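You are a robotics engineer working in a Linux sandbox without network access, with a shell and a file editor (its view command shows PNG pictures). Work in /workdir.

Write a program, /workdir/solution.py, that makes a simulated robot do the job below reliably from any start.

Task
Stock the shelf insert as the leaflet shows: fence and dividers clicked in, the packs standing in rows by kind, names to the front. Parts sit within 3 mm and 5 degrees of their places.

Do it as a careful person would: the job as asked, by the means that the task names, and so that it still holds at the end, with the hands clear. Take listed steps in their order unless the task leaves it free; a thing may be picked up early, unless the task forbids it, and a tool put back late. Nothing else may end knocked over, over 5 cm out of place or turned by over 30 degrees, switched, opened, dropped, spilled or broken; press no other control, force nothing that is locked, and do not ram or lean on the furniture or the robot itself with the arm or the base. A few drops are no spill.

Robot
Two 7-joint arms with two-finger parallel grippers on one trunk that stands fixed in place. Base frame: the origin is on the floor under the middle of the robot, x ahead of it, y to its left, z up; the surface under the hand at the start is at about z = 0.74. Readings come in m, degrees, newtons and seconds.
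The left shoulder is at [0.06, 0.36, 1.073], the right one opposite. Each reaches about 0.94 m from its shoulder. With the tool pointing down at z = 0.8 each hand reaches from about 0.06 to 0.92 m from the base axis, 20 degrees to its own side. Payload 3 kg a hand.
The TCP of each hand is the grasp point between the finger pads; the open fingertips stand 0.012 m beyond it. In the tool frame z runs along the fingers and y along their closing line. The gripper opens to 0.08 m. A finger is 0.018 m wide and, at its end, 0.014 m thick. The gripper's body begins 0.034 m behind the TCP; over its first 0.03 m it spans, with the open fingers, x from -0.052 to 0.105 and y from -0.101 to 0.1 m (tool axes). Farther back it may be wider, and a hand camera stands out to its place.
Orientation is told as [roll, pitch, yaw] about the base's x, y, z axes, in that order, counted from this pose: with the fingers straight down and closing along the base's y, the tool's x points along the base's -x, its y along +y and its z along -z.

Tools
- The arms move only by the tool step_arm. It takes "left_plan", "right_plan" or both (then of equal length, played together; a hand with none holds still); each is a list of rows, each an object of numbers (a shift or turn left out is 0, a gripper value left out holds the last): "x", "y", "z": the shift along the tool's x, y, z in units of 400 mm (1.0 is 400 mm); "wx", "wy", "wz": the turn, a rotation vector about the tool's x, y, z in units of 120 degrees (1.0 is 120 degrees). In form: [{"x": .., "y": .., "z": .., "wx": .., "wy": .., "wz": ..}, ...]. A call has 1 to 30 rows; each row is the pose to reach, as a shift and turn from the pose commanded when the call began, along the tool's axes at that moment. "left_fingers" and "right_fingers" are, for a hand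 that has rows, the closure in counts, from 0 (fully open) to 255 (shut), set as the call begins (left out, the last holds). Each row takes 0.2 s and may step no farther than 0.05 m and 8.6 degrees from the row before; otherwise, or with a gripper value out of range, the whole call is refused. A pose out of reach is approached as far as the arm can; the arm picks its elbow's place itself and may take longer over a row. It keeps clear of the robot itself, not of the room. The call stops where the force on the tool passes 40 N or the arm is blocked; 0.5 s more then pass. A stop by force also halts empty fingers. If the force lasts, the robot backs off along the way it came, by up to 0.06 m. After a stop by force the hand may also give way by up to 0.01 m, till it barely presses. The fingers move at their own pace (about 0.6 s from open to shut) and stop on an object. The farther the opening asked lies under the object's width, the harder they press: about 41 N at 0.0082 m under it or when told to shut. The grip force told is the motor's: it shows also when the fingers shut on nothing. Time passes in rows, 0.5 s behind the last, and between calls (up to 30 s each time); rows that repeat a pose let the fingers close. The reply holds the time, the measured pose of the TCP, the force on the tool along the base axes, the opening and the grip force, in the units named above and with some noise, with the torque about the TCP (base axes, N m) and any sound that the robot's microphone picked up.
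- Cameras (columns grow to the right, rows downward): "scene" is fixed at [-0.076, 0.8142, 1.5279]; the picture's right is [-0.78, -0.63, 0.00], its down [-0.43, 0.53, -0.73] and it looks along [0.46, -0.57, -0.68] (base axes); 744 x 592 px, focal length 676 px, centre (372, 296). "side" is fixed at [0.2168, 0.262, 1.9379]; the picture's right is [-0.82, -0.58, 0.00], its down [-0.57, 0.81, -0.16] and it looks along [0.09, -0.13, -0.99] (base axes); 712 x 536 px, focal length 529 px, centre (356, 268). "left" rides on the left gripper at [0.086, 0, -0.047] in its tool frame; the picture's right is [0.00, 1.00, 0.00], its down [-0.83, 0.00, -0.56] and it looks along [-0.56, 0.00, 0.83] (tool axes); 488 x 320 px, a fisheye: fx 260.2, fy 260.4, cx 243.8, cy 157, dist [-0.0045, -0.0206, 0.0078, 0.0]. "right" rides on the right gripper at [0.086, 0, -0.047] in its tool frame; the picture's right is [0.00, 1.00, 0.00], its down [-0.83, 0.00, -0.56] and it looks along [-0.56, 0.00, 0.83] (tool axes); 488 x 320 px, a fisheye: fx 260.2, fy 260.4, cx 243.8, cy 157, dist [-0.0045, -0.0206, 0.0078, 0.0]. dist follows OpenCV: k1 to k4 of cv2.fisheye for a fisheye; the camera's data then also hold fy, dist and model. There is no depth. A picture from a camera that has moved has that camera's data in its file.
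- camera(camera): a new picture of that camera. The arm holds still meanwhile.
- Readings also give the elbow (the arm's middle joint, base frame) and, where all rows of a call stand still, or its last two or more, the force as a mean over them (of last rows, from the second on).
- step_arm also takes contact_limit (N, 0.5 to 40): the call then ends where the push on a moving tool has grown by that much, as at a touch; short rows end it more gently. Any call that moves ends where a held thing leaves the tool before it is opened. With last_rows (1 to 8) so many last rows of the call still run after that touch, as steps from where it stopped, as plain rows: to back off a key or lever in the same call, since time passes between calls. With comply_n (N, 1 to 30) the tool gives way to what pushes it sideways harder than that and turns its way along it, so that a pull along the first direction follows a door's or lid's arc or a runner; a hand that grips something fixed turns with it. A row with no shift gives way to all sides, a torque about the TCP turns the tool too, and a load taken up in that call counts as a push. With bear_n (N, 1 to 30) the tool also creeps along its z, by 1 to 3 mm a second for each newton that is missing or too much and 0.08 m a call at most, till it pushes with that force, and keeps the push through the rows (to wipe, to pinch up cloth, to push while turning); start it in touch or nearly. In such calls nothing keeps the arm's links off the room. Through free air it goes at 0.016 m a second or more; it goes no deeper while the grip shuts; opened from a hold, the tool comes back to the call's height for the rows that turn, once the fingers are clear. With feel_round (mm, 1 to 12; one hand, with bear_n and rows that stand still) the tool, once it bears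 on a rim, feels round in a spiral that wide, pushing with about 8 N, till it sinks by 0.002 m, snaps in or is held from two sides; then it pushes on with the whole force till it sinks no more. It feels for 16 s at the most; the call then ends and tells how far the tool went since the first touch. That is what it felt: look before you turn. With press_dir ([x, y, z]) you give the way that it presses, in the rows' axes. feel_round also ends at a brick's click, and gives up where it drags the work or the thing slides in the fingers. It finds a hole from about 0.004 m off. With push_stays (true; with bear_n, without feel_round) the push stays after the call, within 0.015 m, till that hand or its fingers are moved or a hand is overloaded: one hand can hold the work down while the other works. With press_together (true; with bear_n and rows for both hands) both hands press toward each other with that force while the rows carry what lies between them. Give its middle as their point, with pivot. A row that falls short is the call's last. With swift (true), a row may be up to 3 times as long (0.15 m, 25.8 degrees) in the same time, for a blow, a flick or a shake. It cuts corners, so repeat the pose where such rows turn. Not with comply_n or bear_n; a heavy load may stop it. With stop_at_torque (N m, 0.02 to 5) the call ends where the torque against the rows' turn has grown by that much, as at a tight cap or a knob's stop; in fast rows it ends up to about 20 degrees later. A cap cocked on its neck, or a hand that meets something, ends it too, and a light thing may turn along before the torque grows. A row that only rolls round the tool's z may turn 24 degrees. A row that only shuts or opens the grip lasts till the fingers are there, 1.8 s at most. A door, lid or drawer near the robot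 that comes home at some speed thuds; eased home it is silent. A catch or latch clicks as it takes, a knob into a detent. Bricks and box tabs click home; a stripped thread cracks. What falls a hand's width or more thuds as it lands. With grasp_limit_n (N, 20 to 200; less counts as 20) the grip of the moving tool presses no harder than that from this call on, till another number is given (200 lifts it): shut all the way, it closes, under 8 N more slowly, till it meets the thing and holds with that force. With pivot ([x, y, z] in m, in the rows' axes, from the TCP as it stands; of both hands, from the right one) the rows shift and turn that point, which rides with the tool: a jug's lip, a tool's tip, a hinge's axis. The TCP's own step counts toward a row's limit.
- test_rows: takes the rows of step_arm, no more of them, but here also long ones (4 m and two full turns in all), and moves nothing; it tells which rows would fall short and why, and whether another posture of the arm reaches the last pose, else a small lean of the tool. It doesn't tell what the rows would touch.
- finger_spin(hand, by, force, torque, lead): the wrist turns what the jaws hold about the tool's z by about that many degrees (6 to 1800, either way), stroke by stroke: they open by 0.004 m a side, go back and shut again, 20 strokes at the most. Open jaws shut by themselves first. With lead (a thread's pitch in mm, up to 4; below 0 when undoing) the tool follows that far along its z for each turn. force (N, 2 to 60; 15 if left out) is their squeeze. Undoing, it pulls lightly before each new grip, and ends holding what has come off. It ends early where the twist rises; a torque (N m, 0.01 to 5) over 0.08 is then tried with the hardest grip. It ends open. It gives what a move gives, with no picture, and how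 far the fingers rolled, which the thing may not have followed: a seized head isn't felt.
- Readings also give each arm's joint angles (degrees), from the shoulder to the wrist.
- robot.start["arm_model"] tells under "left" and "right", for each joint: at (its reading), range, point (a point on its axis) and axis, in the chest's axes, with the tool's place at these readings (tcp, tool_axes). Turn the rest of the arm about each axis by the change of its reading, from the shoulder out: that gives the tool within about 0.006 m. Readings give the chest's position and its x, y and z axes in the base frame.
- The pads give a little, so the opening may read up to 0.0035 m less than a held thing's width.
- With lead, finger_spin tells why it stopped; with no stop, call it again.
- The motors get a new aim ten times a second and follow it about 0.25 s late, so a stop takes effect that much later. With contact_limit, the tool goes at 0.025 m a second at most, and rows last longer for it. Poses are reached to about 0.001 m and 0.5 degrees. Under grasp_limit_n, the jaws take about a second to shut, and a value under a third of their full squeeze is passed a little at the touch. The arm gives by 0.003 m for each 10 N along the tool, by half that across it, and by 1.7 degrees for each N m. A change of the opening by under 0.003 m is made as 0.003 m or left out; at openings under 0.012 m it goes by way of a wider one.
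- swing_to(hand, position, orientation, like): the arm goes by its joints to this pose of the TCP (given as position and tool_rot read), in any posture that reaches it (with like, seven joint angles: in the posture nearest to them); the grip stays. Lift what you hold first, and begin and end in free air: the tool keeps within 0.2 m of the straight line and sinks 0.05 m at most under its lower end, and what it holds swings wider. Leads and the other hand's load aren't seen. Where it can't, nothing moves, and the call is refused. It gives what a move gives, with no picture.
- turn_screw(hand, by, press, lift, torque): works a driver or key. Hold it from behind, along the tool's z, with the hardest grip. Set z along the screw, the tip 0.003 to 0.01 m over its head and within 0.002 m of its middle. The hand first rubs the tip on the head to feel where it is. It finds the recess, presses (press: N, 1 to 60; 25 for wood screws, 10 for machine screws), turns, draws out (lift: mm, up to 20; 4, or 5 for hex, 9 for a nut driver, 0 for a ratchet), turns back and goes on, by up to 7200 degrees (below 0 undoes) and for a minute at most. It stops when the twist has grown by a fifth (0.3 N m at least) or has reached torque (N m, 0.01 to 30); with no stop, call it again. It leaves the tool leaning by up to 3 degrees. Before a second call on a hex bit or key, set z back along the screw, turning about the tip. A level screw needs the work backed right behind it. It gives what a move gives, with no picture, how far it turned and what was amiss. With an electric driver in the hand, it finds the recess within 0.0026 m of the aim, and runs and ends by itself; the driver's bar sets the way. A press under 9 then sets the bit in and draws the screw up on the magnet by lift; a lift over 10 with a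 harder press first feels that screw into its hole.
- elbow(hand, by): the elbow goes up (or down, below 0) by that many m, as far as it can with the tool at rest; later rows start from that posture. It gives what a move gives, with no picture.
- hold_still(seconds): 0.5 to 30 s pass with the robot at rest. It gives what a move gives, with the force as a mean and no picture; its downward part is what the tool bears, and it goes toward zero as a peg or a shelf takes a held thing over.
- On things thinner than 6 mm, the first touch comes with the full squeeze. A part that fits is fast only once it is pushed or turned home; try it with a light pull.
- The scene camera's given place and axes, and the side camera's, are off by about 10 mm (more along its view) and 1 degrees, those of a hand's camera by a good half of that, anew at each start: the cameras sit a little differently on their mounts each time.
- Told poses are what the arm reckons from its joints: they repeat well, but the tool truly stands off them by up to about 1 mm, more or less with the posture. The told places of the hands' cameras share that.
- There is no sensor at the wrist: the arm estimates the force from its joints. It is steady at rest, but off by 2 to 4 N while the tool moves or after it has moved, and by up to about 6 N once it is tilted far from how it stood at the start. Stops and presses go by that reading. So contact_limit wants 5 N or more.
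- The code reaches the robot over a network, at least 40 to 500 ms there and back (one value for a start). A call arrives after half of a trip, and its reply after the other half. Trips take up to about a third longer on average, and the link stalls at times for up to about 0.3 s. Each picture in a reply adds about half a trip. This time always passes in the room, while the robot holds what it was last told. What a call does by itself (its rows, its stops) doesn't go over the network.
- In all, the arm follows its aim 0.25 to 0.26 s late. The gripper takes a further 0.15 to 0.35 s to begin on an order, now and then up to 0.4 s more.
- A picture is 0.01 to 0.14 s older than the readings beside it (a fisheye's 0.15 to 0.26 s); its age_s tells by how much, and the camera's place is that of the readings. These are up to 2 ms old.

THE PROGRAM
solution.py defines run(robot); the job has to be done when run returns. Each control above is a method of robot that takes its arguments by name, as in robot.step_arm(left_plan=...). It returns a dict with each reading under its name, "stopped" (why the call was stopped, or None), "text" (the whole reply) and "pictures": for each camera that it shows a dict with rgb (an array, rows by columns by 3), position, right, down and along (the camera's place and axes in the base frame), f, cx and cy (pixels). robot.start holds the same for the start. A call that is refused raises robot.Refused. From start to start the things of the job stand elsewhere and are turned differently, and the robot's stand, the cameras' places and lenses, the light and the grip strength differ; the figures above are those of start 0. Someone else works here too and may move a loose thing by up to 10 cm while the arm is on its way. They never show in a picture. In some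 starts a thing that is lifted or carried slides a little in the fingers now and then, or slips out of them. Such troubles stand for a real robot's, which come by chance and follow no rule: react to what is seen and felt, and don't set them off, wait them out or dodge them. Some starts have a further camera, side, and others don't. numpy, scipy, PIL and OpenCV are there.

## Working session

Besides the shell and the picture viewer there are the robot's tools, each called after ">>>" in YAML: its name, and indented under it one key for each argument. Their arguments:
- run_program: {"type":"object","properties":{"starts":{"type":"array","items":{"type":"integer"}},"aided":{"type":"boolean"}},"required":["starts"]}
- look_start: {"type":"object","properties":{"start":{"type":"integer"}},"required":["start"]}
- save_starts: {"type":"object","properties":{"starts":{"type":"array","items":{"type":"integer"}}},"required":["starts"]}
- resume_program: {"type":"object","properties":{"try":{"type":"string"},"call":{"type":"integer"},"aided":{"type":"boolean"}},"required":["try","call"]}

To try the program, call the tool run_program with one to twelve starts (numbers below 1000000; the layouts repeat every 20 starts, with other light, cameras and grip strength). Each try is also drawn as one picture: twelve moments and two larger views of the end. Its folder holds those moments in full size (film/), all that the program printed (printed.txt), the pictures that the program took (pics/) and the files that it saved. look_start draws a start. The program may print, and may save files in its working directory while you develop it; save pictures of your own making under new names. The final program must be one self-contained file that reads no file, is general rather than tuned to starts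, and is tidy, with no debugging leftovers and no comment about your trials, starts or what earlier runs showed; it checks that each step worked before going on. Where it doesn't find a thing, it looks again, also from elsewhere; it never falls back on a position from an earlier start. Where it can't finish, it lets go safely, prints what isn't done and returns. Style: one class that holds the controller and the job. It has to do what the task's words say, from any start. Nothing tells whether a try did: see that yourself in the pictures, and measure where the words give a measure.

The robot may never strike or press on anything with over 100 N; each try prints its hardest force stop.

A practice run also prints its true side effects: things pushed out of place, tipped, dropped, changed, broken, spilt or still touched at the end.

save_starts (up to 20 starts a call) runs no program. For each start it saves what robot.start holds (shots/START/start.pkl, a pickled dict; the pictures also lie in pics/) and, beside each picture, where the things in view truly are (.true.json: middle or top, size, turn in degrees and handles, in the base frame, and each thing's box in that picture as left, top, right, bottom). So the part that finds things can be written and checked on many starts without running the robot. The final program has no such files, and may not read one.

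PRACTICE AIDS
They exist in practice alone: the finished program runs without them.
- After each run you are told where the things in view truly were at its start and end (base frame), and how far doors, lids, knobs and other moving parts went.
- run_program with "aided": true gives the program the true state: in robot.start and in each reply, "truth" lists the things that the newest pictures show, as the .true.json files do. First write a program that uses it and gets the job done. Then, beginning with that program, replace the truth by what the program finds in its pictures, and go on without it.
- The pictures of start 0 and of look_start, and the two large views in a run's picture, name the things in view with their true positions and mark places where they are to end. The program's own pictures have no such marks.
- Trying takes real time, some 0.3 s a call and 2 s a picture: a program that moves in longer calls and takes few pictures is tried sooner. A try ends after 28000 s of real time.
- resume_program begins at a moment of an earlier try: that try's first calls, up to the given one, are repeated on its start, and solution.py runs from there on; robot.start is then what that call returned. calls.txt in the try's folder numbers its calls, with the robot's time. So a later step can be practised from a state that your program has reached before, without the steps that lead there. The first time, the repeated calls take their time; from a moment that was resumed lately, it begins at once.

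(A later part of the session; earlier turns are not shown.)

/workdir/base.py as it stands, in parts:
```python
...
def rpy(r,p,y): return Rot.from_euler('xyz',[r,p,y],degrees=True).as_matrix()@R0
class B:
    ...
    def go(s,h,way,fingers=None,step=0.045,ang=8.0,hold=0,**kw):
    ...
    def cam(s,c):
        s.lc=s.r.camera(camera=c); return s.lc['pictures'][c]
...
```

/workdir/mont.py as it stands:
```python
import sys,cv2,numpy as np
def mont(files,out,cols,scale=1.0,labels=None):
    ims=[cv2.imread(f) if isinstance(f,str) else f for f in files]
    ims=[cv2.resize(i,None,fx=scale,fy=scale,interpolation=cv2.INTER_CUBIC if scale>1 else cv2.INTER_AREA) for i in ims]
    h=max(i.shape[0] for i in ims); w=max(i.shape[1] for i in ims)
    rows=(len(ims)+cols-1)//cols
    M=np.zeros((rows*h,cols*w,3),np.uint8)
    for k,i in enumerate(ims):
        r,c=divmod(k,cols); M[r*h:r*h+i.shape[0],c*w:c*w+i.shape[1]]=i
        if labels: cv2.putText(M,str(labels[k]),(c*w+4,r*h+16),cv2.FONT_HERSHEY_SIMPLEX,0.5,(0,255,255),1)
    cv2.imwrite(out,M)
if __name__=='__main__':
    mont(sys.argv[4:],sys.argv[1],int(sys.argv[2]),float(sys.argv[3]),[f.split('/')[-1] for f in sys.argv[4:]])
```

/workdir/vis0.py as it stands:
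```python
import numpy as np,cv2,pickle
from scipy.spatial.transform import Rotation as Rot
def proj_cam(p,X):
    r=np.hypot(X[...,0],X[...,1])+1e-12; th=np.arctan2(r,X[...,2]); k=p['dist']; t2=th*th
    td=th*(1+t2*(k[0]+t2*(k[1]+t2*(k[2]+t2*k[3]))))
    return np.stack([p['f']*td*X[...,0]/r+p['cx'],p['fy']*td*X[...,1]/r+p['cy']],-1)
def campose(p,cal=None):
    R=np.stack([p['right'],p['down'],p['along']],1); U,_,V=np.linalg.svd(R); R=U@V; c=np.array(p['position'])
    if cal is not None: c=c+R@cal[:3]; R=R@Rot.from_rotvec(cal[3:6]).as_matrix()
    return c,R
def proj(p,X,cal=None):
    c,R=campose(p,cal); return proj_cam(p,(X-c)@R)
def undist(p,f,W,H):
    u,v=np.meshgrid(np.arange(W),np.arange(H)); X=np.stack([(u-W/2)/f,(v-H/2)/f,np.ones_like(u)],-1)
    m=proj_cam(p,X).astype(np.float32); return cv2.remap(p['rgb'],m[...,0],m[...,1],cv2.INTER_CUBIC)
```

View /workdir/v/a.png

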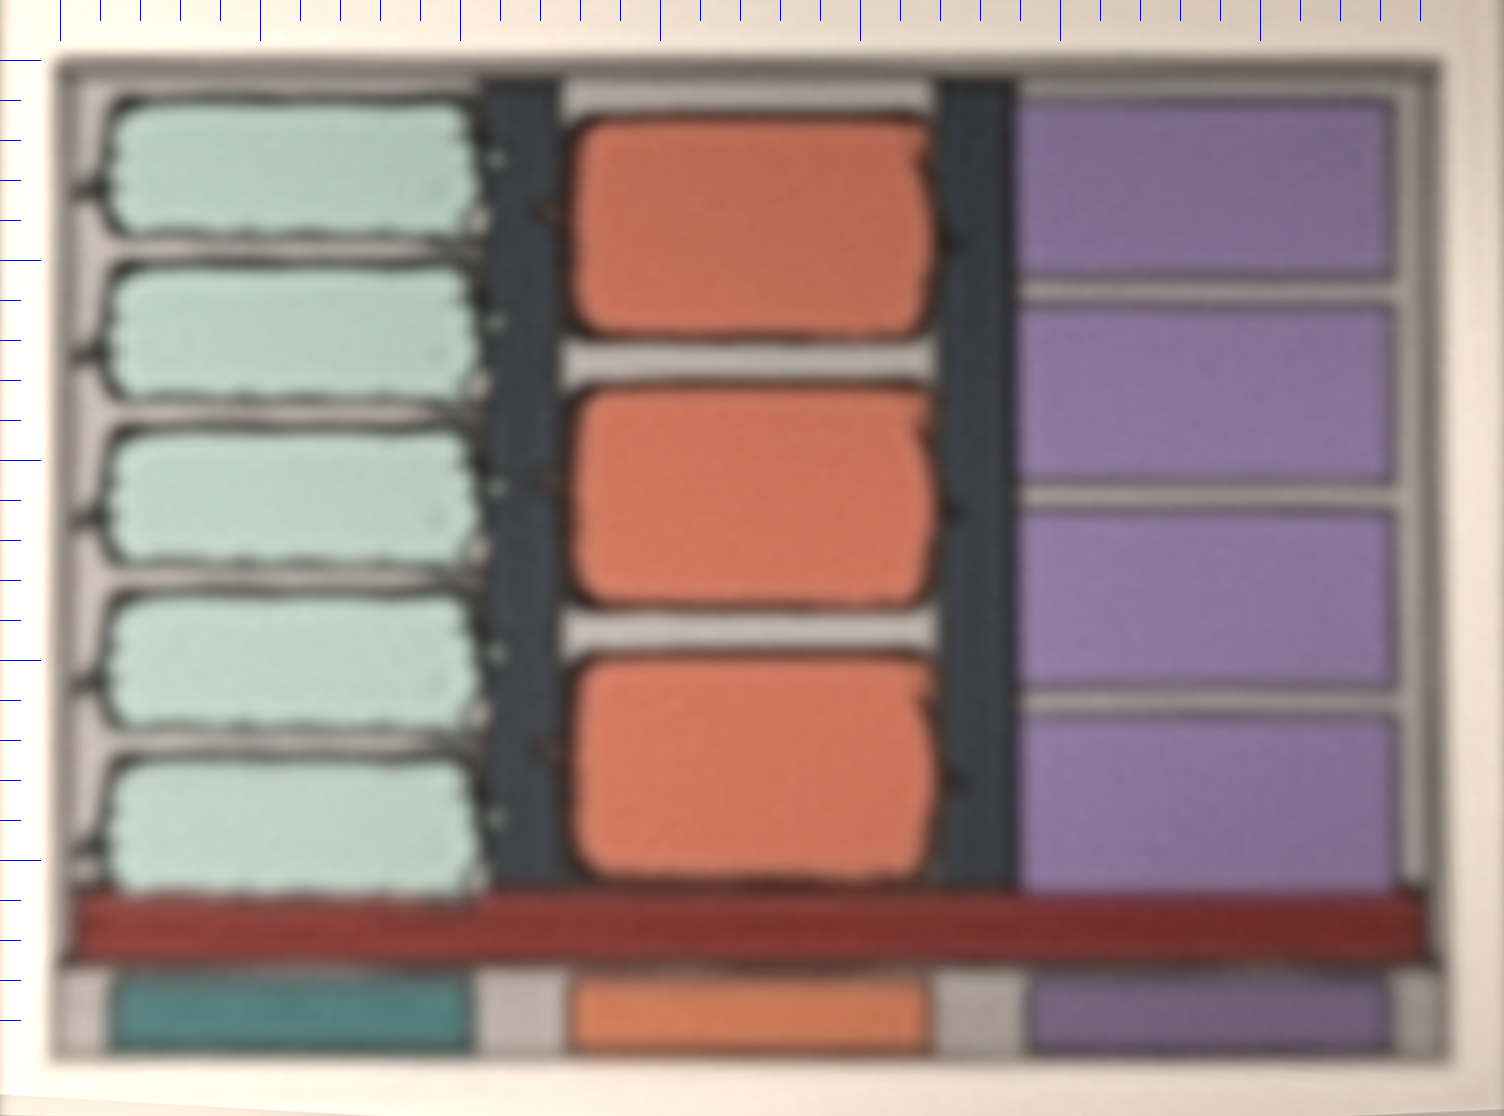

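```bash
cd /workdir; cat > leaf3.py <<'E'
import numpy as np,cv2
from scipy.signal import find_peaks
A=np.load('v/leaf.npy'); G=A.mean(2); k=4;m=15
def mins(p,prom=2):
    p=cv2.GaussianBlur(p[None].astype('f4'),(0,0),1)[0]
    i,_=find_peaks(-p,prominence=prom); return np.round([(j+0.5*(p[j-1]-p[j+1])/(p[j-1]-2*p[j]+p[j+1]))/k-m for j in i],1)
def edges(p,prom=0.5):
    p=cv2.GaussianBlur(p[None].astype('f4'),(0,0),1)[0]; g=np.gradient(p); a=abs(g)
    i,_=find_peaks(a,prominence=prom); return ' '.join('%s%.1f'%('+' if g[j]>0 else '-',(j+0.5*(a[j-1]-a[j+1])/(a[j-1]-2*a[j]+a[j+1]))/k-m) for j in i)
for nm,(a,b) in dict(day1=(25,45),day2=(65,90),night=(145,200),lin1=(250,280),lin2=(295,325)).items():
    p=G[:,(a+m)*k:(b+m)*k].mean(1); print(nm,'min',mins(p)); print('   edges',edges(p))
for y in (27,68,109,150,191,217,238):
    p=G[(y-4+m)*k:(y+4+m)*k].mean(0); print(y,'min',mins(p)); print('   edges',edges(p))
E
python3 leaf3.py
python3 -c "
from mont import *
import pickle
S=[s for s in pickle.load(open('runs/005_start12/shots.pkl','rb')) if s['tag']=='ins' and s['hand']=='left']
mont([S[i]['pic']['rgb'][::-1,::-1,::-1].copy() for i in (0,7,8,10,14,16)],'v/a.png',2,1.8)
"
```

```text
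day1 min [  2.9   9.4  44.1  50.5  85.   91.4 126.3 132.5 167.4 173.6 224.3 245.2]
   edges --1.2 +4.4 -7.7 +11.7 -41.6 +45.4 -48.7 +52.8 -82.4 +86.3 -89.7 +94.1 -123.8 +127.4 -130.7 +135.2 -164.7 +168.5 -171.9 +176.2 -207.3 +227.5 -243.8 +249.9 -261.4
day2 min [  3.2   9.5  44.5  50.7  85.5  91.7 127.  132.7 168.3 173.9 218.  245.8]
   edges --1.7 +4.6 -7.9 +12.2 -42.2 +45.7 -49.0 +53.0 -83.1 +86.8 -90.0 +94.0 -124.4 -131.0 +135.3 -165.7 -172.3 +176.4 -208.4 +226.9 -244.0 +249.8 -263.3
night min [  2.8  14.3  69.1  81.3 136.3 148.7 207.2 216.6 224.9 247. ]
   edges --1.4 +5.6 -11.8 +16.1 -67.2 +71.6 -78.7 +83.2 -134.4 +139.0 -146.0 +150.7 -203.8 +209.2 +230.5 -245.2 +250.5
lin1 min [  3.5  10.6  53.8  61.5 104.9 112.8 156.3 164.1 216.8 246.8]
   edges --1.1 +5.4 -8.8 +12.5 -52.0 +55.9 -59.7 +63.6 -102.9 +106.9 -110.8 +114.7 -154.2 +158.3 -162.1 +166.2 -207.6 +230.6 -245.1 +251.1
lin2 min [  2.9  10.6  53.9  61.9 104.8 112.8 156.2 164.4 217.3 246.7]
   edges --0.5 +4.9 -8.6 +12.5 -52.0 +56.0 -59.9 +63.8 -102.8 +106.8 -110.7 +114.7 -154.2 +158.3 -162.3 +166.4 -208.1 +229.6 -244.8 +250.5
27 min [  2.8  10.6 125.8 235.6 332.1 341.3]
   edges +-14.3 --2.0 -8.6 +14.0 -103.2 -111.7 -123.9 +129.2 -213.8 +238.7 -330.1 +334.5 -339.2 +345.1 -359.9
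68 min [  2.5  10.5 122.8 184.2 235.8 332.  341.7]
   edges +-14.2 --2.4 +4.0 -8.4 +13.1 -102.9 -111.4 +133.5 -212.9 +239.6 -330.3 +334.6 -339.5 +346.0 -359.9
109 min [  2.4  10.4 124.8 222.1 236.2 330.5 342. ]
   edges +-14.2 --2.5 +3.9 -8.3 +13.1 -103.4 -111.5 +129.0 -218.0 +240.1 +334.3 -339.9 +346.1 -359.9
150 min [  2.1  10.3 107.1 116.2 236.2 332.8 342.3]
   edges +-14.3 --3.3 +3.8 -8.2 +12.9 -103.5 -111.4 +124.8 +133.7 -218.6 +239.9 -330.9 +335.3 -340.0 +346.5 -360.0
191 min [  2.   10.3 125.2 236.4 333.1 342.7]
   edges +-14.3 --2.8 +3.8 -8.0 +13.3 -102.7 -111.6 +128.8 -216.3 +240.7 -331.1 +335.6 -340.7 +347.1 -360.1
217 min [  6.6 338.2]
   edges +-14.2 --1.4 +347.0 -360.1
238 min [  0.6  15.3 100.4 128.3 216.4 243.5 330.5 344.5]
   edges +-14.3 --3.5 +2.1 -11.4 +104.4 -125.2 +130.2 -214.5 +219.7 -240.0 +334.0 -342.4 +347.9 -360.1
```

View /workdir/v/a.png

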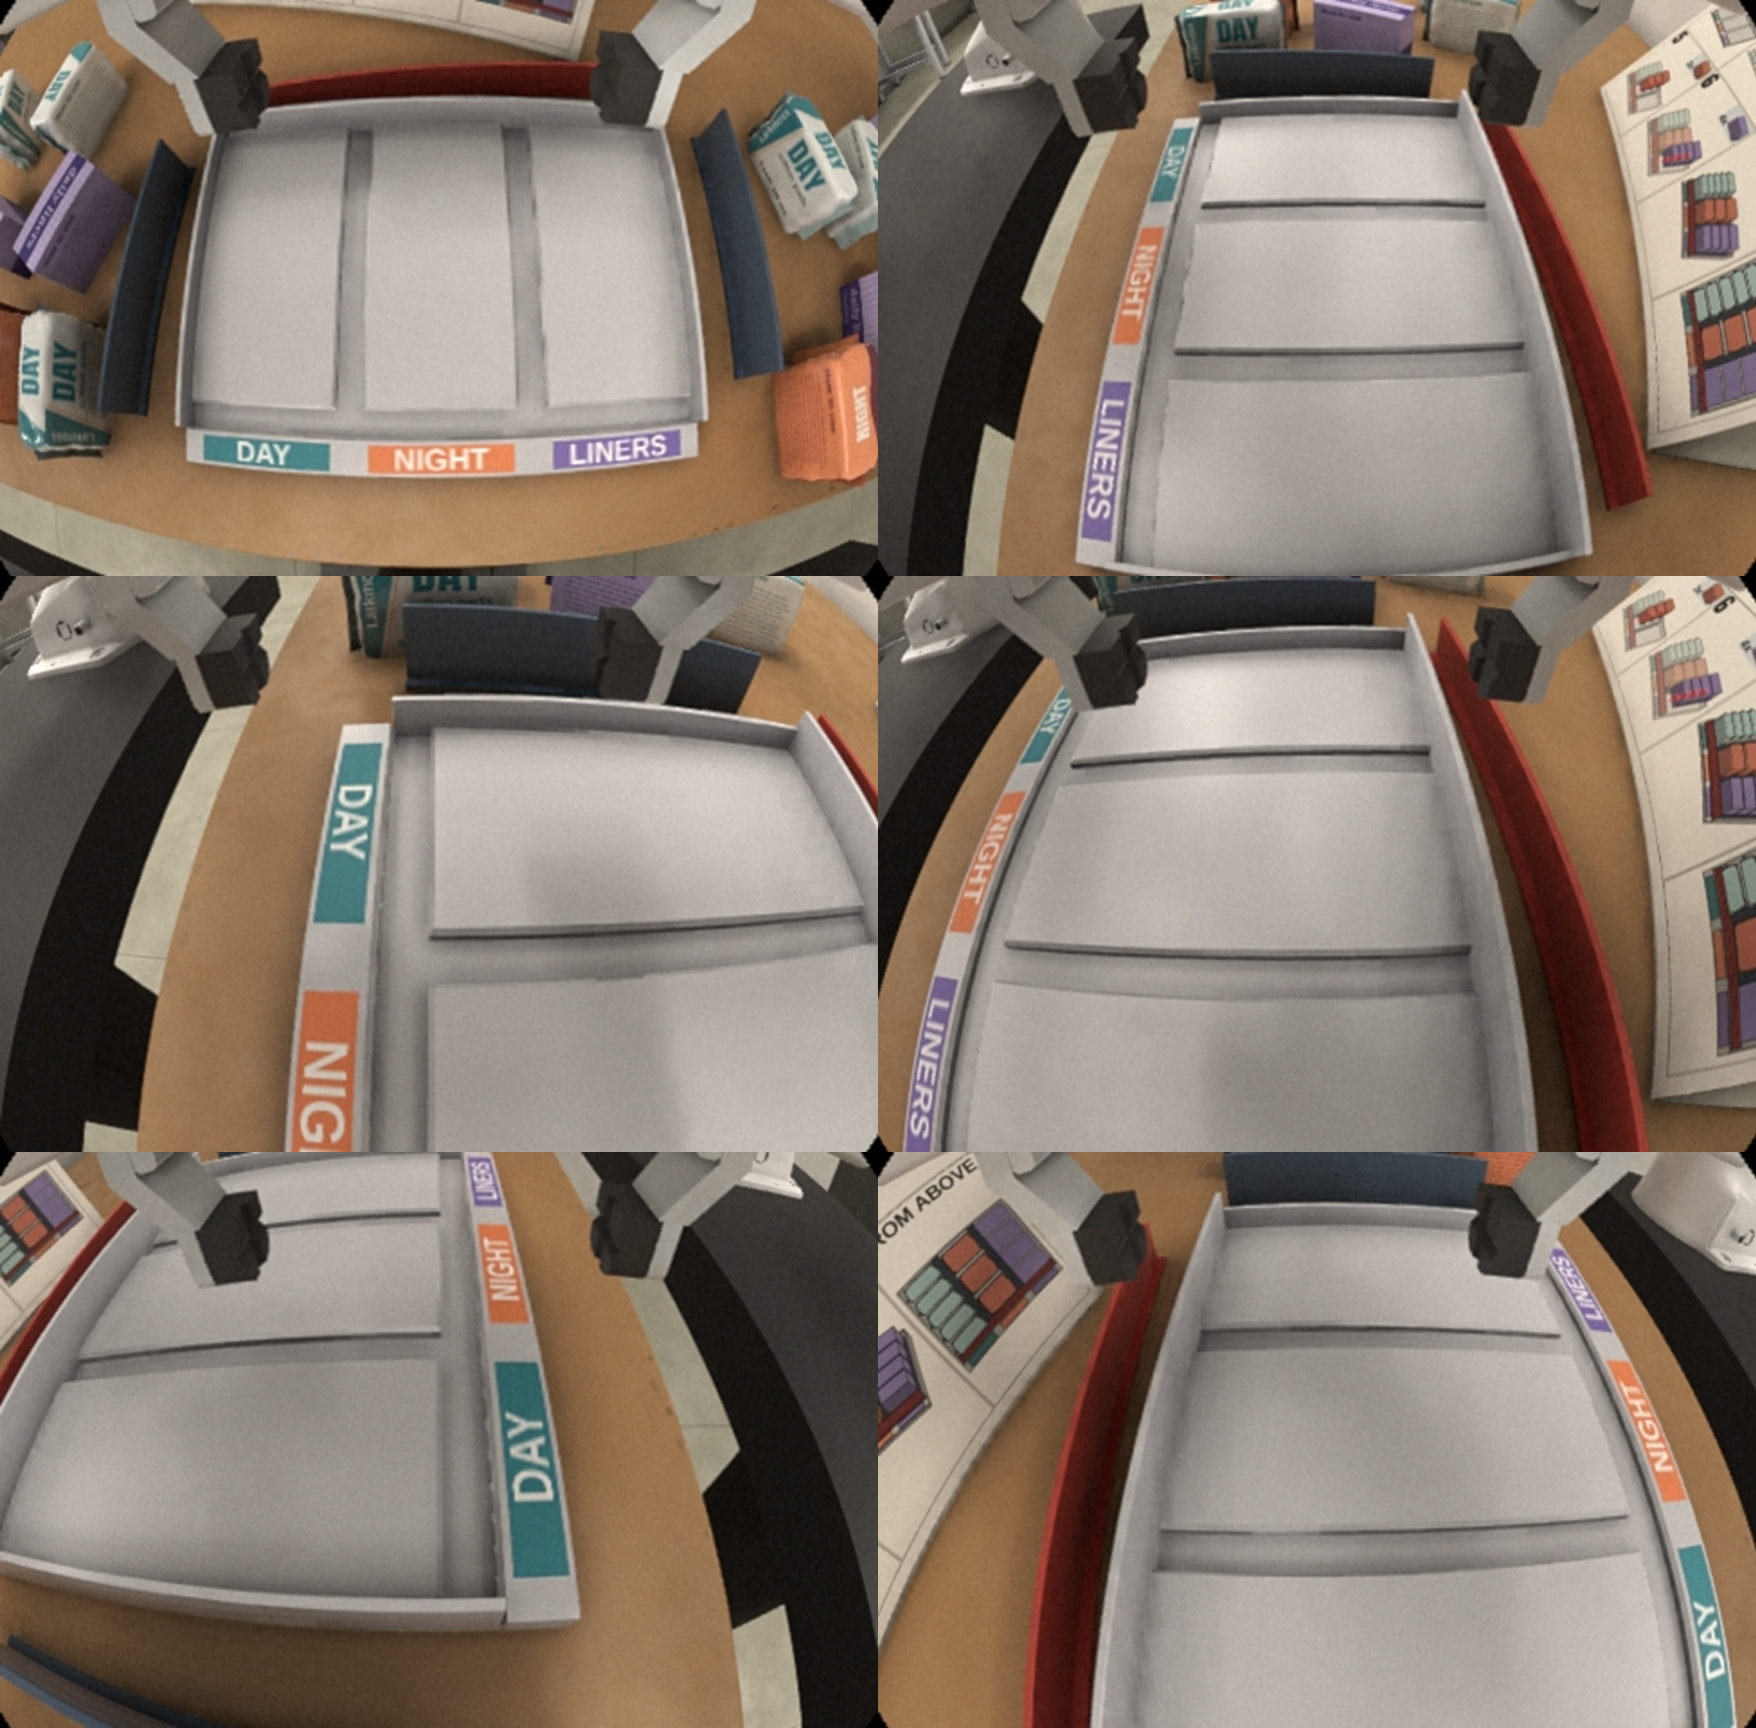

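```bash
cd /workdir; cat > fitins.py <<'E'
from vis0 import *
from scipy.optimize import least_squares
from scipy.ndimage import map_coordinates
import sys
S=[s for s in pickle.load(open(sys.argv[1],'rb')) if s['tag']=='ins']
G=dict(x=float(sys.argv[2]),y=float(sys.argv[3]),yaw=0,lx0=-122,lx1=-105,lw=45,lp=114,lz=11,fx=-124.5,W=173,bx=124.5,bz=42,sz=24,sx=-102,px=-84,pz=8,g0=48.5,g1=65.5,gz=4,lb=-102,wi=170,bi=121)
for h in 'lr':
    for i in range(6): G[h+str(i)]=0.
G['fl']=0;G['fr']=0
def seg(a,b,n): 
    a=np.array(a,float);b=np.array(b,float); t=(np.arange(n)[:,None]+.5)/n; return a+(b-a)*t,np.tile((b-a)/np.linalg.norm(b-a),(n,1))
def model(g,lv):
    E=[]
    for k in(-1,0,1):
        y0,y1=k*g['lp']-g['lw'],k*g['lp']+g['lw']; z=g['lz']
        E+=[('lab',[g['lx0'],y0+3,z],[g['lx0'],y1-3,z],10,None),('lab',[g['lx1'],y0+3,z],[g['lx1'],y1-3,z],10,None),('lab',[g['lx0']+3,y0,z],[g['lx1']-3,y0,z],4,None),('lab',[g['lx0']+3,y1,z],[g['lx1']-3,y1,z],4,None)]
    if lv>0:
        W=g['W']
        E+=[('tab',[g['fx'],-W+5,0],[g['fx'],W-5,0],20,(-1,0,0)),('tab',[g['fx'],-W+5,g['lz']],[g['fx'],W-5,g['lz']],20,(1,0,0)),('tab',[g['bx'],-W+5,g['bz']],[g['bx'],W-5,g['bz']],20,(-1,0,0))]
        for s in(-1,1):
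            E+=[('tab',[g['sx']+5,s*W,g['sz']],[110,s*W,g['sz']],15,(0,-s,0)),('tab',[g['sx']+5,s*W,0],[110,s*W,0],15,(0,s,0)),('tab',[g['fx']+3,s*W,g['lz']],[g['sx']-12,s*W,g['lz']],3,(0,-s,0))]
    return E
def world(g,P):
    return P/1000@Rot.from_euler('z',g['yaw'],degrees=True).as_matrix().T+[g['x']/1000,g['y']/1000,.74]
def pr(g,s,P):
    h=s['hand'][0]; cal=np.array([g[h+str(i)] for i in range(6)])*np.array([1e-3]*3+[np.pi/180]*3)
    p=dict(s['pic']); p['f']*=1+g['f'+h]/100; p['fy']*=1+g['f'+h]/100
    return proj(p,world(g,P),cal)
def pts(g,lv):
    E=model(g,lv); o=[seg(a,b,n) for _,a,b,n,_ in E]
    return np.vstack([x[0] for x in o]),np.vstack([x[1] for x in o]),np.concatenate([[e[0]]*e[3] for e in E]),np.vstack([np.tile(e[4] or (0,0,0),(e[3],1)) for e in E])
for s in S:
    im=s['pic']['rgb'].astype('f4'); s['sat']=cv2.GaussianBlur((im.max(2)-im.min(2))/(im.max(2)+10),(0,0),.7)
    s['im']=cv2.GaussianBlur(im,(0,0),.6)
def measure(g,lv,R):
    P,T,kind,vis=pts(g,lv); M=[]
    for s in S:
        u=pr(g,s,P); t=pr(g,s,P+T)-u; t/=np.linalg.norm(t,axis=1,keepdims=True); n=np.stack([-t[:,1],t[:,0]],1)
        c=(campose(s['pic'])[0]-world(g,P))
        ok=(u[:,0]>8)&(u[:,0]<480)&(u[:,1]>8)&(u[:,1]<235)&(((c*vis).sum(1)>0.02)|~vis.any(1))
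        d=np.arange(-R,R+.01,.25); q=u[:,None]+n[:,None]*d[:,None]
        if R>4: pf=map_coordinates(s['sat'],[q[...,1],q[...,0]],order=1); gr=abs(np.gradient(pf,axis=1))*100
        else:
            pf=np.stack([map_coordinates(s['im'][...,k],[q[...,1],q[...,0]],order=3) for k in range(3)],-1); gr=np.linalg.norm(np.gradient(pf,axis=1),axis=2)
        j=gr.argmax(1); ok&=(j>0)&(j<len(d)-1)&(gr.max(1)>1.5); j=j.clip(1,len(d)-2); i=np.arange(len(j))
        a,b,c=gr[i,j-1],gr[i,j],gr[i,j+1]; off=d[j]+.25*.5*(a-c)/(a-2*b+c-1e-9)
        M.append((ok,u+n*off[:,None],n))
    return M
def fit(names,lv,R):
    M=measure(G,lv,R)
    def res(v):
        g=dict(G); g.update(zip(names,v)); P=pts(g,lv)[0]
        return np.concatenate([((pr(g,s,P[ok])-m[ok])*n[ok]).sum(1) for s,(ok,m,n) in zip(S,M)])
    r=least_squares(res,[G[n] for n in names],loss='soft_l1' if R>4 else 'cauchy',f_scale=.4 if R<4 else 1,max_nfev=15); G.update(zip(names,r.x))
    print(len(r.fun),np.median(abs(r.fun)).round(3),{n:round(float(G[n]),2) for n in names}); return M
cal=[h+str(i) for h in 'lr' for i in range(6)]
if __name__=='__main__':
    for R in(12,9,6): fit(['x','y','yaw']+cal,0,R)
    for R in(5,3,2): fit(['x','y','yaw','lx0','lw','lp','lz']+cal,0,R)
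    for R in(5,3,2): M=fit(['x','y','yaw','lx0','lx1','lw','lp','lz','W','bx','bz','sz']+cal,1,R)
    for R in(2,): M=fit(['x','y','yaw','lx0','lx1','lw','lp','lz','W','bx','bz','sz','fl','fr']+cal,1,R)
    P=pts(G,1)[0]
    for s,(ok,m,n) in zip(S,M):
        r=((pr(G,s,P[ok])-m[ok])*n[ok]).sum(1); print(np.median(abs(r)).round(2),end=' ')
    pickle.dump(G,open('v/G.pkl','wb'))
E
time python3 fitins.py runs/005_start12/shots.pkl 434 -50
```

```text
1621 1.808 {'x': 433.09, 'y': -51.47, 'yaw': -0.31, 'l0': -2.77, 'l1': 1.44, 'l2': 0.51, 'l3': 1.88, 'l4': 0.57, 'l5': 0.02, 'r0': 0.61, 'r1': -6.34, 'r2': 3.65, 'r3': 0.2, 'r4': 0.21, 'r5': -0.01}
1724 0.711 {'x': 433.9, 'y': -51.02, 'yaw': -0.17, 'l0': -3.02, 'l1': -7.13, 'l2': -0.55, 'l3': 0.29, 'l4': 0.64, 'l5': 0.35, 'r0': 0.5, 'r1': -8.46, 'r2': 4.06, 'r3': -0.21, 'r4': 0.24, 'r5': 0.21}
1773 0.655 {'x': 434.01, 'y': -50.7, 'yaw': -0.11, 'l0': -3.21, 'l1': -8.92, 'l2': -0.97, 'l3': -0.1, 'l4': 0.64, 'l5': 0.5, 'r0': 0.45, 'r1': -8.61, 'r2': 4.11, 'r3': -0.26, 'r4': 0.25, 'r5': 0.24}
1771 0.579 {'x': 434.47, 'y': -50.69, 'yaw': -0.11, 'lx0': -122.99, 'lw': 44.58, 'lp': 114.02, 'lz': 14.97, 'l0': -3.24, 'l1': -6.06, 'l2': -4.23, 'l3': 0.12, 'l4': 0.65, 'l5': 0.54, 'r0': 0.45, 'r1': -5.72, 'r2': 0.81, 'r3': -0.04, 'r4': 0.25, 'r5': 0.25}
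1648 0.277 {'x': 434.59, 'y': -50.5, 'yaw': 0.02, 'lx0': -124.98, 'lw': 44.77, 'lp': 113.94, 'lz': 15.13, 'l0': -3.31, 'l1': -5.35, 'l2': -4.65, 'l3': 0.26, 'l4': 0.67, 'l5': 0.47, 'r0': 0.64, 'r1': -5.25, 'r2': 0.85, 'r3': 0.03, 'r4': 0.21, 'r5': 0.24}
1720 0.213 {'x': 434.61, 'y': -50.5, 'yaw': 0.02, 'lx0': -125.09, 'lw': 44.77, 'lp': 113.93, 'lz': 14.88, 'l0': -3.29, 'l1': -5.45, 'l2': -4.49, 'l3': 0.27, 'l4': 0.66, 'l5': 0.5, 'r0': 0.53, 'r1': -5.12, 'r2': 1.18, 'r3': 0.09, 'r4': 0.23, 'r5': 0.24}
2677 0.578 {'x': 435.2, 'y': -50.58, 'yaw': -0.1, 'lx0': -123.9, 'lx1': -105.77, 'lw': 44.57, 'lp': 114.0, 'lz': 14.28, 'W': 173.24, 'bx': 123.79, 'bz': 42.54, 'sz': 30.38, 'l0': -3.13, 'l1': -6.49, 'l2': -3.87, 'l3': 0.12, 'l4': 0.6, 'l5': 0.56, 'r0': 0.42, 'r1': -6.15, 'r2': 1.69, 'r3': -0.02, 'r4': 0.27, 'r5': 0.21}
2689 0.318 {'x': 434.31, 'y': -50.47, 'yaw': 0.03, 'lx0': -124.71, 'lx1': -104.72, 'lw': 44.76, 'lp': 113.88, 'lz': 12.76, 'W': 172.58, 'bx': 124.14, 'bz': 40.59, 'sz': 28.78, 'l0': -3.08, 'l1': -7.08, 'l2': -2.53, 'l3': 0.15, 'l4': 0.6, 'l5': 0.49, 'r0': 0.46, 'r1': -6.8, 'r2': 3.15, 'r3': -0.04, 'r4': 0.25, 'r5': 0.2}
2718 0.235 {'x': 434.26, 'y': -50.39, 'yaw': 0.02, 'lx0': -124.64, 'lx1': -104.59, 'lw': 44.76, 'lp': 113.86, 'lz': 14.07, 'W': 172.62, 'bx': 124.24, 'bz': 41.85, 'sz': 29.91, 'l0': -2.96, 'l1': -5.91, 'l2': -3.57, 'l3': 0.26, 'l4': 0.59, 'l5': 0.52, 'r0': 0.42, 'r1': -5.64, 'r2': 2.18, 'r3': 0.07, 'r4': 0.26, 'r5': 0.22}
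2640 0.209 {'x': 434.06, 'y': -50.48, 'yaw': 0.03, 'lx0': -124.58, 'lx1': -104.48, 'lw': 44.78, 'lp': 113.95, 'lz': 14.05, 'W': 172.77, 'bx': 124.78, 'bz': 41.61, 'sz': 29.8, 'fl': 0.81, 'fr': 0.39, 'l0': -2.97, 'l1': -6.07, 'l2': -6.19, 'l3': 0.22, 'l4': 0.59, 'l5': 0.49, 'r0': 0.42, 'r1': -5.82, 'r2': 0.84, 'r3': 0.04, 'r4': 0.25, 'r5': 0.2}
0.16 0.2 0.12 0.27 0.24 0.28 0.14 0.39 0.16 0.29 0.29 0.17 0.17 0.21 0.15 0.28 0.35 0.18 0.3 0.3 0.17 0.69 0.2 0.06 0.27 0.32 0.23 0.37 0.19 0.2 0.17 0.18 0.29 0.22 
real	0m7.379s
user	0m12.481s
sys	0m0.147s
```

```bash
cd /workdir; cat > ortho.py <<'E'
import sys; sys.argv=['','runs/005_start12/shots.pkl','434','-50']
from fitins import *
G.update(pickle.load(open('v/G.pkl','rb')))
from mont import mont
def ortho(s,z,x0,x1,y0,y1,k):
    X,Y=np.meshgrid(np.arange(x1,x0,-1/k),np.arange(y1,y0,-1/k),indexing='ij'); P=np.stack([X,Y,0*X+z],-1)
    m=pr(G,s,P.reshape(-1,3)).reshape(*X.shape,2).astype('f4'); o=cv2.remap(s['pic']['rgb'],m[...,0],m[...,1],cv2.INTER_CUBIC)[...,::-1].copy()
    for x in range(int(np.ceil(x0/10))*10,int(x1),10):
        cv2.line(o,(0,int((x1-x)*k)),(10,int((x1-x)*k)),(0,0,255),1); cv2.putText(o,str(x),(12,int((x1-x)*k)+4),0,.35,(255,0,0))
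    for y in range(int(np.ceil(y0/10))*10,int(y1),10):
        cv2.line(o,(int((y1-y)*k),0),(int((y1-y)*k),10),(0,0,255),1); cv2.putText(o,str(y),(int((y1-y)*k)-10,22),0,.35,(255,0,0))
    return o
if __name__=='__main__':
    mont([ortho(S[i],14,-135,-60,30,185,5) for i in (1,2,8,14,18,19,25,31)],'v/a.png',2)
E
python3 ortho.py
```

```text
(no output)
```

View /workdir/v/a.png

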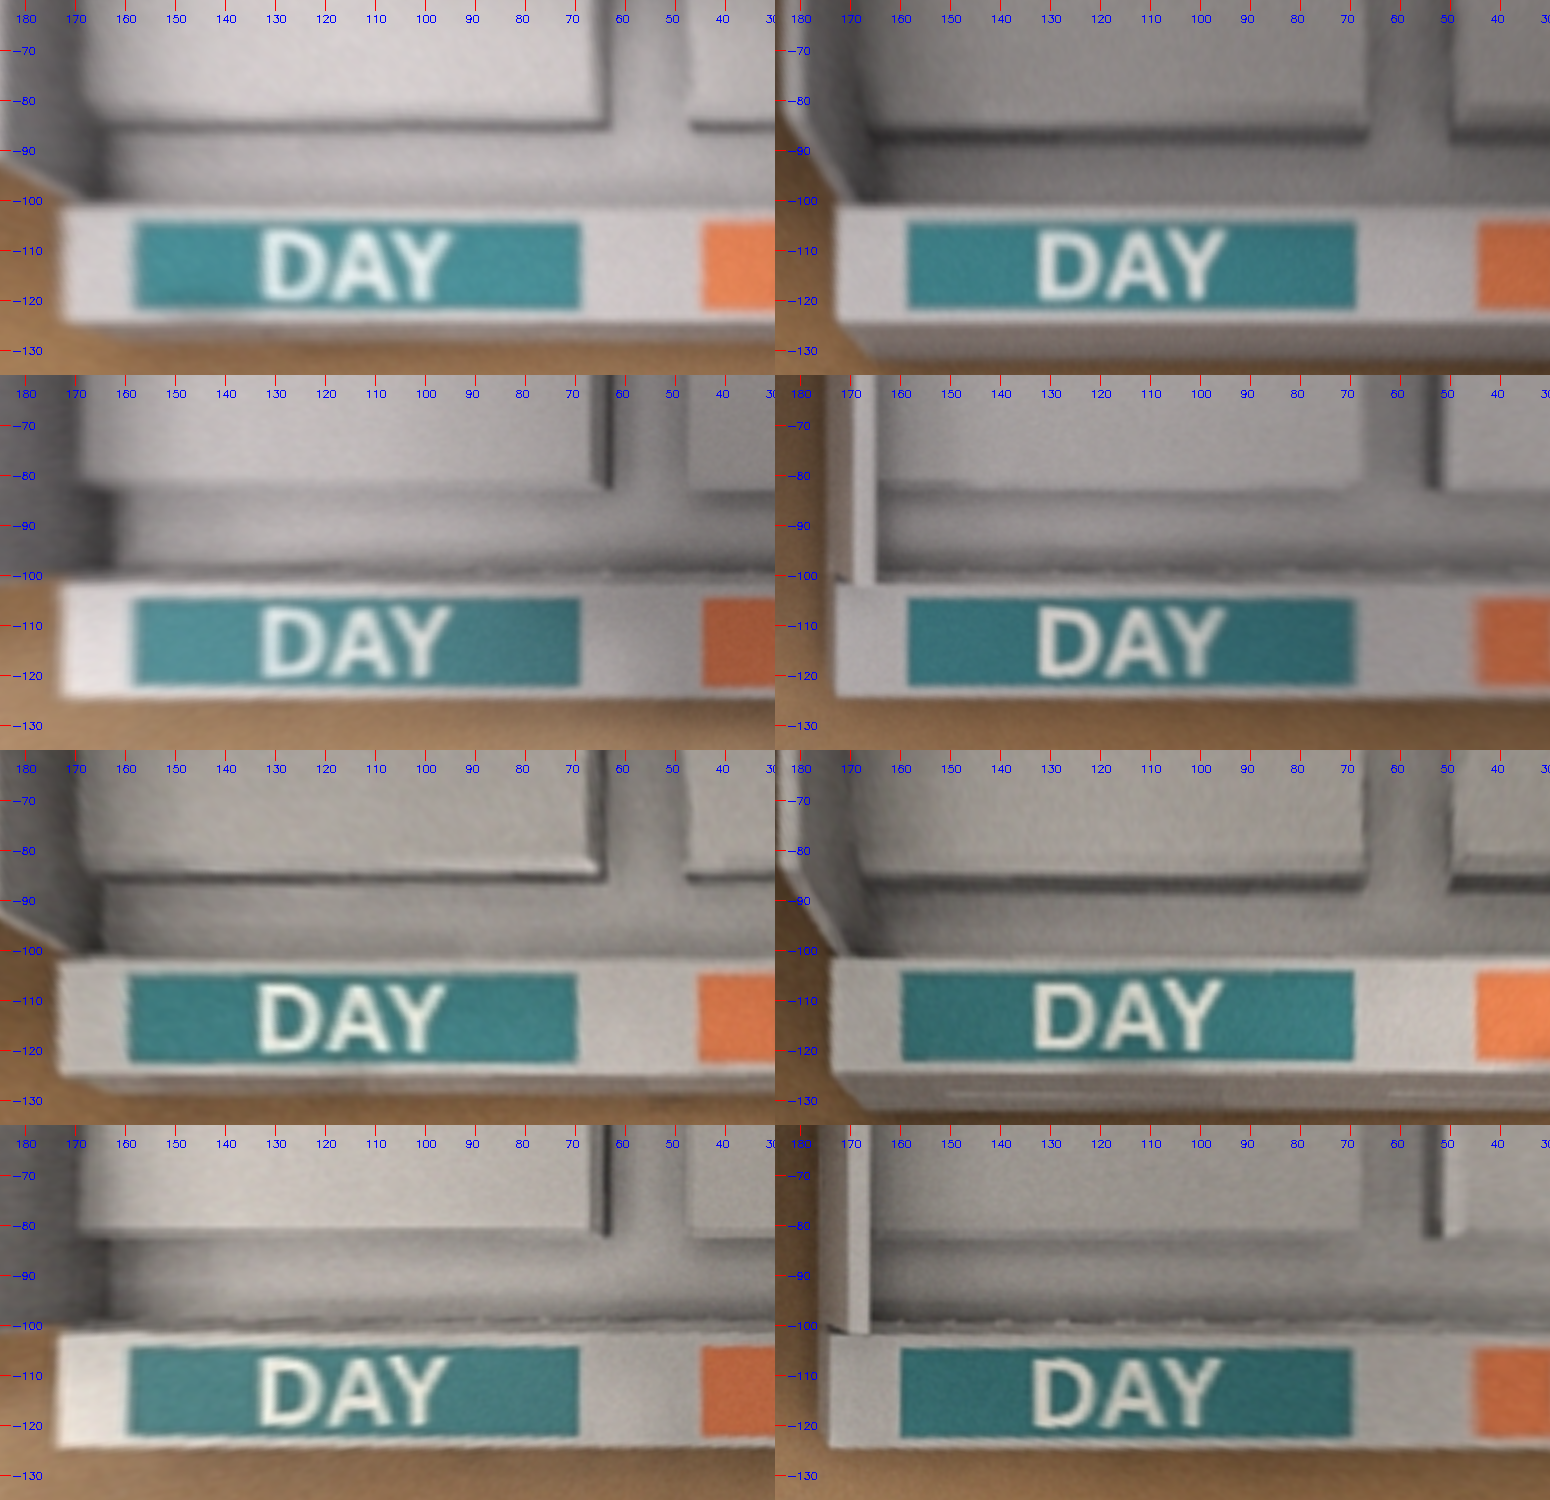

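```bash
cd /workdir; cat > ex3.py <<'E'
def cnt(w): return int(round(255*(1-w/0.08)))
def run(robot):
    b=B(robot); T=robot.start['truth']
    def get(n): return [t for t in T if n in t['name']]
    def show(tag,h,full=False):
        l=b.last
        print(tag,l['time'],l[h+'_position'],l[h+'_tool_rot'],'F',l[h+'_force'],'M',l[h+'_moment'],'w',l[h+'_width'],l[h+'_gripper_force'],l['stopped'],[x for x in l['text'].split('\n') if not x.startswith(('left','right','chest','time'))])
    def tr(n):
        for t in b.last.get('truth',[]):
            if n in t['name']: print('    ',t['name'],t['centre'],t['yaw'],t['tilt'],t['foot_top_z'])
    I=np.array([0.4345,-0.05,0.74]); h='left'
    b.go('right',[([0.4,-0.45,1.1],rpy(0,0,0))])
    f=get('fence')[0]; c=np.array(f['centre']); R=rpy(0,0,f['yaw'])
    b.go(h,[([c[0],c[1],0.95],R)],fingers=cnt(0.018))
    b.go(h,[([c[0],c[1],0.80],R)]); b.cam(h)
    b.go(h,[([c[0],c[1],0.768],R)],step=0.01,contact_limit=8); show('down',h)
    b.go(h,[b.cmd[h]],fingers=255,hold=3); show('grip',h); tr('fence')
    b.go(h,[([c[0],c[1],0.83],R)],step=0.02); show('up',h); tr('fence'); b.cam(h)
    R=rpy(0,0,-90); p=I+[-0.092,0,0.028+0.006]
    b.go(h,[(p+[0,0,0.055],R),(p+[0,0,0.012],R)],step=0.03,hold=2); show('over',h); tr('fence'); b.cam(h)
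    for dz in (0.008,0.006,0.004,0.002,0.0,-0.002,-0.004,-0.006,-0.008):
        ok=b.go(h,[(p+[0,0,dz],R)],hold=3); show('push %.3f'%dz,h); tr('fence')
        if not ok: break
    b.go(h,[(p+[0,0,0.0],R)],hold=3); show('rel',h)
    b.go(h,[(p+[0,0,0.002],R)],hold=3); show('pull',h); tr('fence')
    b.go(h,[(p+[0,0,0.0],R)],hold=3); show('rel',h)
    b.go(h,[b.cmd[h]],fingers=cnt(0.02),hold=3); tr('fence')
    b.go(h,[(p+[0,0,0.12],R)]); b.cam(h); tr('fence'); tr('insert')
    d=max(get('divider'),key=lambda t:t['centre'][1]); c=np.array(d['centre']); R=rpy(0,0,d['yaw']+90)
    b.go(h,[([c[0],c[1],0.89],R)],fingers=cnt(0.016)); b.cam(h)
    b.go(h,[([c[0],c[1],0.82],R)])
    b.go(h,[([c[0],c[1],0.789],R)],step=0.01,contact_limit=8); show('down',h)
    b.go(h,[b.cmd[h]],fingers=255,hold=3); show('grip',h); tr('divider')
    b.go(h,[([c[0],c[1],0.85],R)],step=0.02); show('up',h); tr('divider'); b.cam(h)
    R=rpy(0,0,0); p=I+[0.019,0.057,0.049+0.006]
    b.go(h,[(p+[0,0,0.055],R),(p+[0,0,0.012],R)],step=0.03,hold=2); show('over',h); tr('divider'); b.cam(h)
    for dz in (0.008,0.006,0.004,0.002,0.0,-0.002,-0.004,-0.006,-0.008):
        ok=b.go(h,[(p+[0,0,dz],R)],hold=3); show('push %.3f'%dz,h); tr('divider')
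        if not ok: break
    b.go(h,[(p+[0,0,0.0],R)],hold=3); show('rel',h)
    b.go(h,[b.cmd[h]],fingers=cnt(0.02),hold=3); tr('divider')
    b.go(h,[(p+[0,0,0.12],R)]); b.cam(h); tr('divider'); tr('insert')
    for n,c,yaw in (('day',[0.353,0.223,0.819],3),('liner',[0.483,0.247,0.808],-30),('night',[0.362,0.322,0.819],0)):
        c=np.array(c); R=rpy(0,0,yaw)
        b.go(h,[(c+[0,0,0.08],R)],fingers=0); b.cam(h)
        for dep in (0.002,0.004,0.007,0.012,0.025):
            b.go(h,[(c+[0,0,0.012-dep],R)],step=0.02,hold=1)
            b.go(h,[b.cmd[h]],fingers=255,hold=3,grasp_limit_n=20); show('grip %s %.3f'%(n,dep),h)
            if dep==0.007: b.cam(h)
            b.go(h,[b.cmd[h]],fingers=0,hold=3)
        tr(n)
        b.go(h,[(c+[0,0,0.04],R)]); b.go(h,[b.cmd[h]],fingers=255,hold=3)
        b.go(h,[(c+[0,0,0.005],R)],step=0.003,contact_limit=5,hold=2); show('touch top',h)
        b.go(h,[(c+[0,0,0.08],R)])
E
cat base.py ex3.py > solution.py
```

```text
(no output)
```

>>> run_program:
  starts: [12]
  aided: true

```text
start 12: the program ran to its end; ended at 212 s after 113 calls; force stops 0; side effects: none; picture: runs/006_start12/film.png
truly, at the start (base frame, m): small day pack middle [0.353, 0.223, 0.779], turned 3.0 degrees; slim liner carton middle [0.483, 0.247, 0.774], turned 150.0 degrees; small night pack middle [0.362, 0.322, 0.779], turned 180.0 degrees; small day pack middle [0.61, 0.288, 0.779], turned 167.0 degrees; slim liner carton middle [0.489, 0.371, 0.774], turned 60.0 degrees; small day pack middle [0.62, 0.411, 0.779], turned 21.0 degrees; small night pack middle [0.323, -0.335, 0.779], turned 6.0 degrees; small day pack middle [0.524, -0.353, 0.779], turned -164.0 degrees; slim liner carton middle [0.38,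 -0.428, 0.774], turned 173.0 degrees; small day pack middle [0.519, -0.43, 0.779], turned -11.0 degrees; small night pack middle [0.452, -0.536, 0.779], turned 140.0 degrees; slim liner carton middle [0.592, -0.575, 0.774], turned -86.0 degrees; front fence middle [0.594, -0.034, 0.758], turned -86.0 degrees; lane divider middle [0.438, 0.166, 0.766], turned -95.0 degrees; lane divider middle [0.461, -0.273, 0.766], turned -89.0 degrees; shelf insert leaflet middle [0.791, -0.002, 0.873], turned -108.0 degrees
truly, at the end (base frame, m): small day pack middle [0.356, 0.202, 0.757], turned 5.0 degrees; slim liner carton middle [0.483, 0.248, 0.774], turned 150.0 degrees; small night pack middle [0.365, 0.323, 0.779], turned 180.0 degrees; small day pack middle [0.61, 0.288, 0.779], turned 167.0 degrees; slim liner carton middle [0.489, 0.371, 0.774], turned 60.0 degrees; small day pack middle [0.62, 0.411, 0.779], turned 21.0 degrees; small night pack middle [0.323, -0.335, 0.779], turned 6.0 degrees; small day pack middle [0.524, -0.353, 0.779], turned -164.0 degrees; slim liner carton middle [0.38, -0.428, 0.774], turned 173.0 degrees; small day pack middle [0.519, -0.43, 0.779], turned -11.0 degrees; small night pack middle [0.452, -0.536, 0.779], turned 140.0 degrees; slim liner carton middle [0.592, -0.575, 0.774], turned -86.0 degrees; front fence middle [0.343, -0.05, 0.766], turned -90.0 degrees; lane divider middle [0.453, 0.007, 0.774], turned -90.0 degrees; lane divider middle [0.461, -0.273, 0.766], turned -89.0 degrees; shelf insert middle [0.434, -0.05, 0.761], turned -90.0 degrees
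t
touch top 166.9 [0.4831, 0.2476, 0.8198] [0.0, 0.1, -29.9] F [0.0, -0.3, 0.8] M [0.16, 0.08, -0.03] w 0.0 14.4 stopped in row 12 (left hand): the force on the tool changed by as much as was asked; the commanded pose now lies on the row's line, as far along as the tool got ["stopped in row 12 (left hand): the force on the tool changed by as much as was asked; the commanded pose now lies on the row's line, as far along as the tool got"]
STOP stopped in row 3 (left hand): the held thing left the tool; the commanded pose is now the measured one
grip night 0.002 174.5 [0.3621, 0.3217, 0.8311] [-0.1, -0.2, -0.1] F [0.7, 0.0, -1.3] M [0.07, 0.06, -0.21] w 0.0238 0.0 stopped in row 3 (left hand): the held thing left the tool; the commanded pose is now the measured one ['stopped in row 3 (left hand): the held thing left the tool; the commanded pose is now the measured one']
STOP stopped in row 4 (left hand): the held thing left the tool; the commanded pose is now the measured one
grip night 0.004 181.7 [0.3626, 0.3217, 0.8311] [0.0, 0.0, -0.1] F [0.2, -1.3, 5.6] M [0.16, 0.1, -0.16] w 0.0142 1.0 stopped in row 4 (left hand): the held thing left the tool; the commanded pose is now the measured one ['stopped in row 4 (left hand): the held thing left the tool; the commanded pose is now the measured one']
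grip night 0.007 188.0 [0.3619, 0.3229, 0.8246] [0.0, 0.2, -0.1] F [0.2, -0.3, -0.1] M [0.09, -0.06, 0.0] w 0.0561 17.8 None []
grip night 0.012 194.3 [0.3621, 0.3228, 0.8191] [0.0, 0.2, -0.1] F [1.0, 0.9, 0.8] M [-0.01, 0.01, 0.0] w 0.0564 18.2 None []
grip night 0.025 200.0 [0.362, 0.3226, 0.8064] [0.0, 0.2, -0.1] F [0.8, 0.5, -0.2] M [0.01, 0.02, -0.06] w 0.0568 18.7 None []
     small night pack [0.365, 0.323, 0.779] 180.0 0 [0.74, 0.819]
     small night pack [0.323, -0.335, 0.779] 6.0 0 [0.74, 0.819]
     small night pack [0.452, -0.536, 0.779] 140.0 0 [0.74, 0.819]
STOP stopped in row 12 (left hand): the force on the tool changed by as much as was asked; the commanded pose now lies on the row's line, as far along as the tool got
touch top 211.2 [0.362, 0.3222, 0.8311] [0.0, -0.1, -0.1] F [1.0, 0.8, -0.3] M [0.02, 0.05, -0.01] w 0.0 29.5 stopped in row 12 (left hand): the force on the tool changed by as much as was asked; the commanded pose now lies on the row's line, as far along as the tool got ["stopped in row 12 (left hand): the force on the tool changed by as much as was asked; the commanded pose now lies on the row's line, as far along as the tool got"]
```

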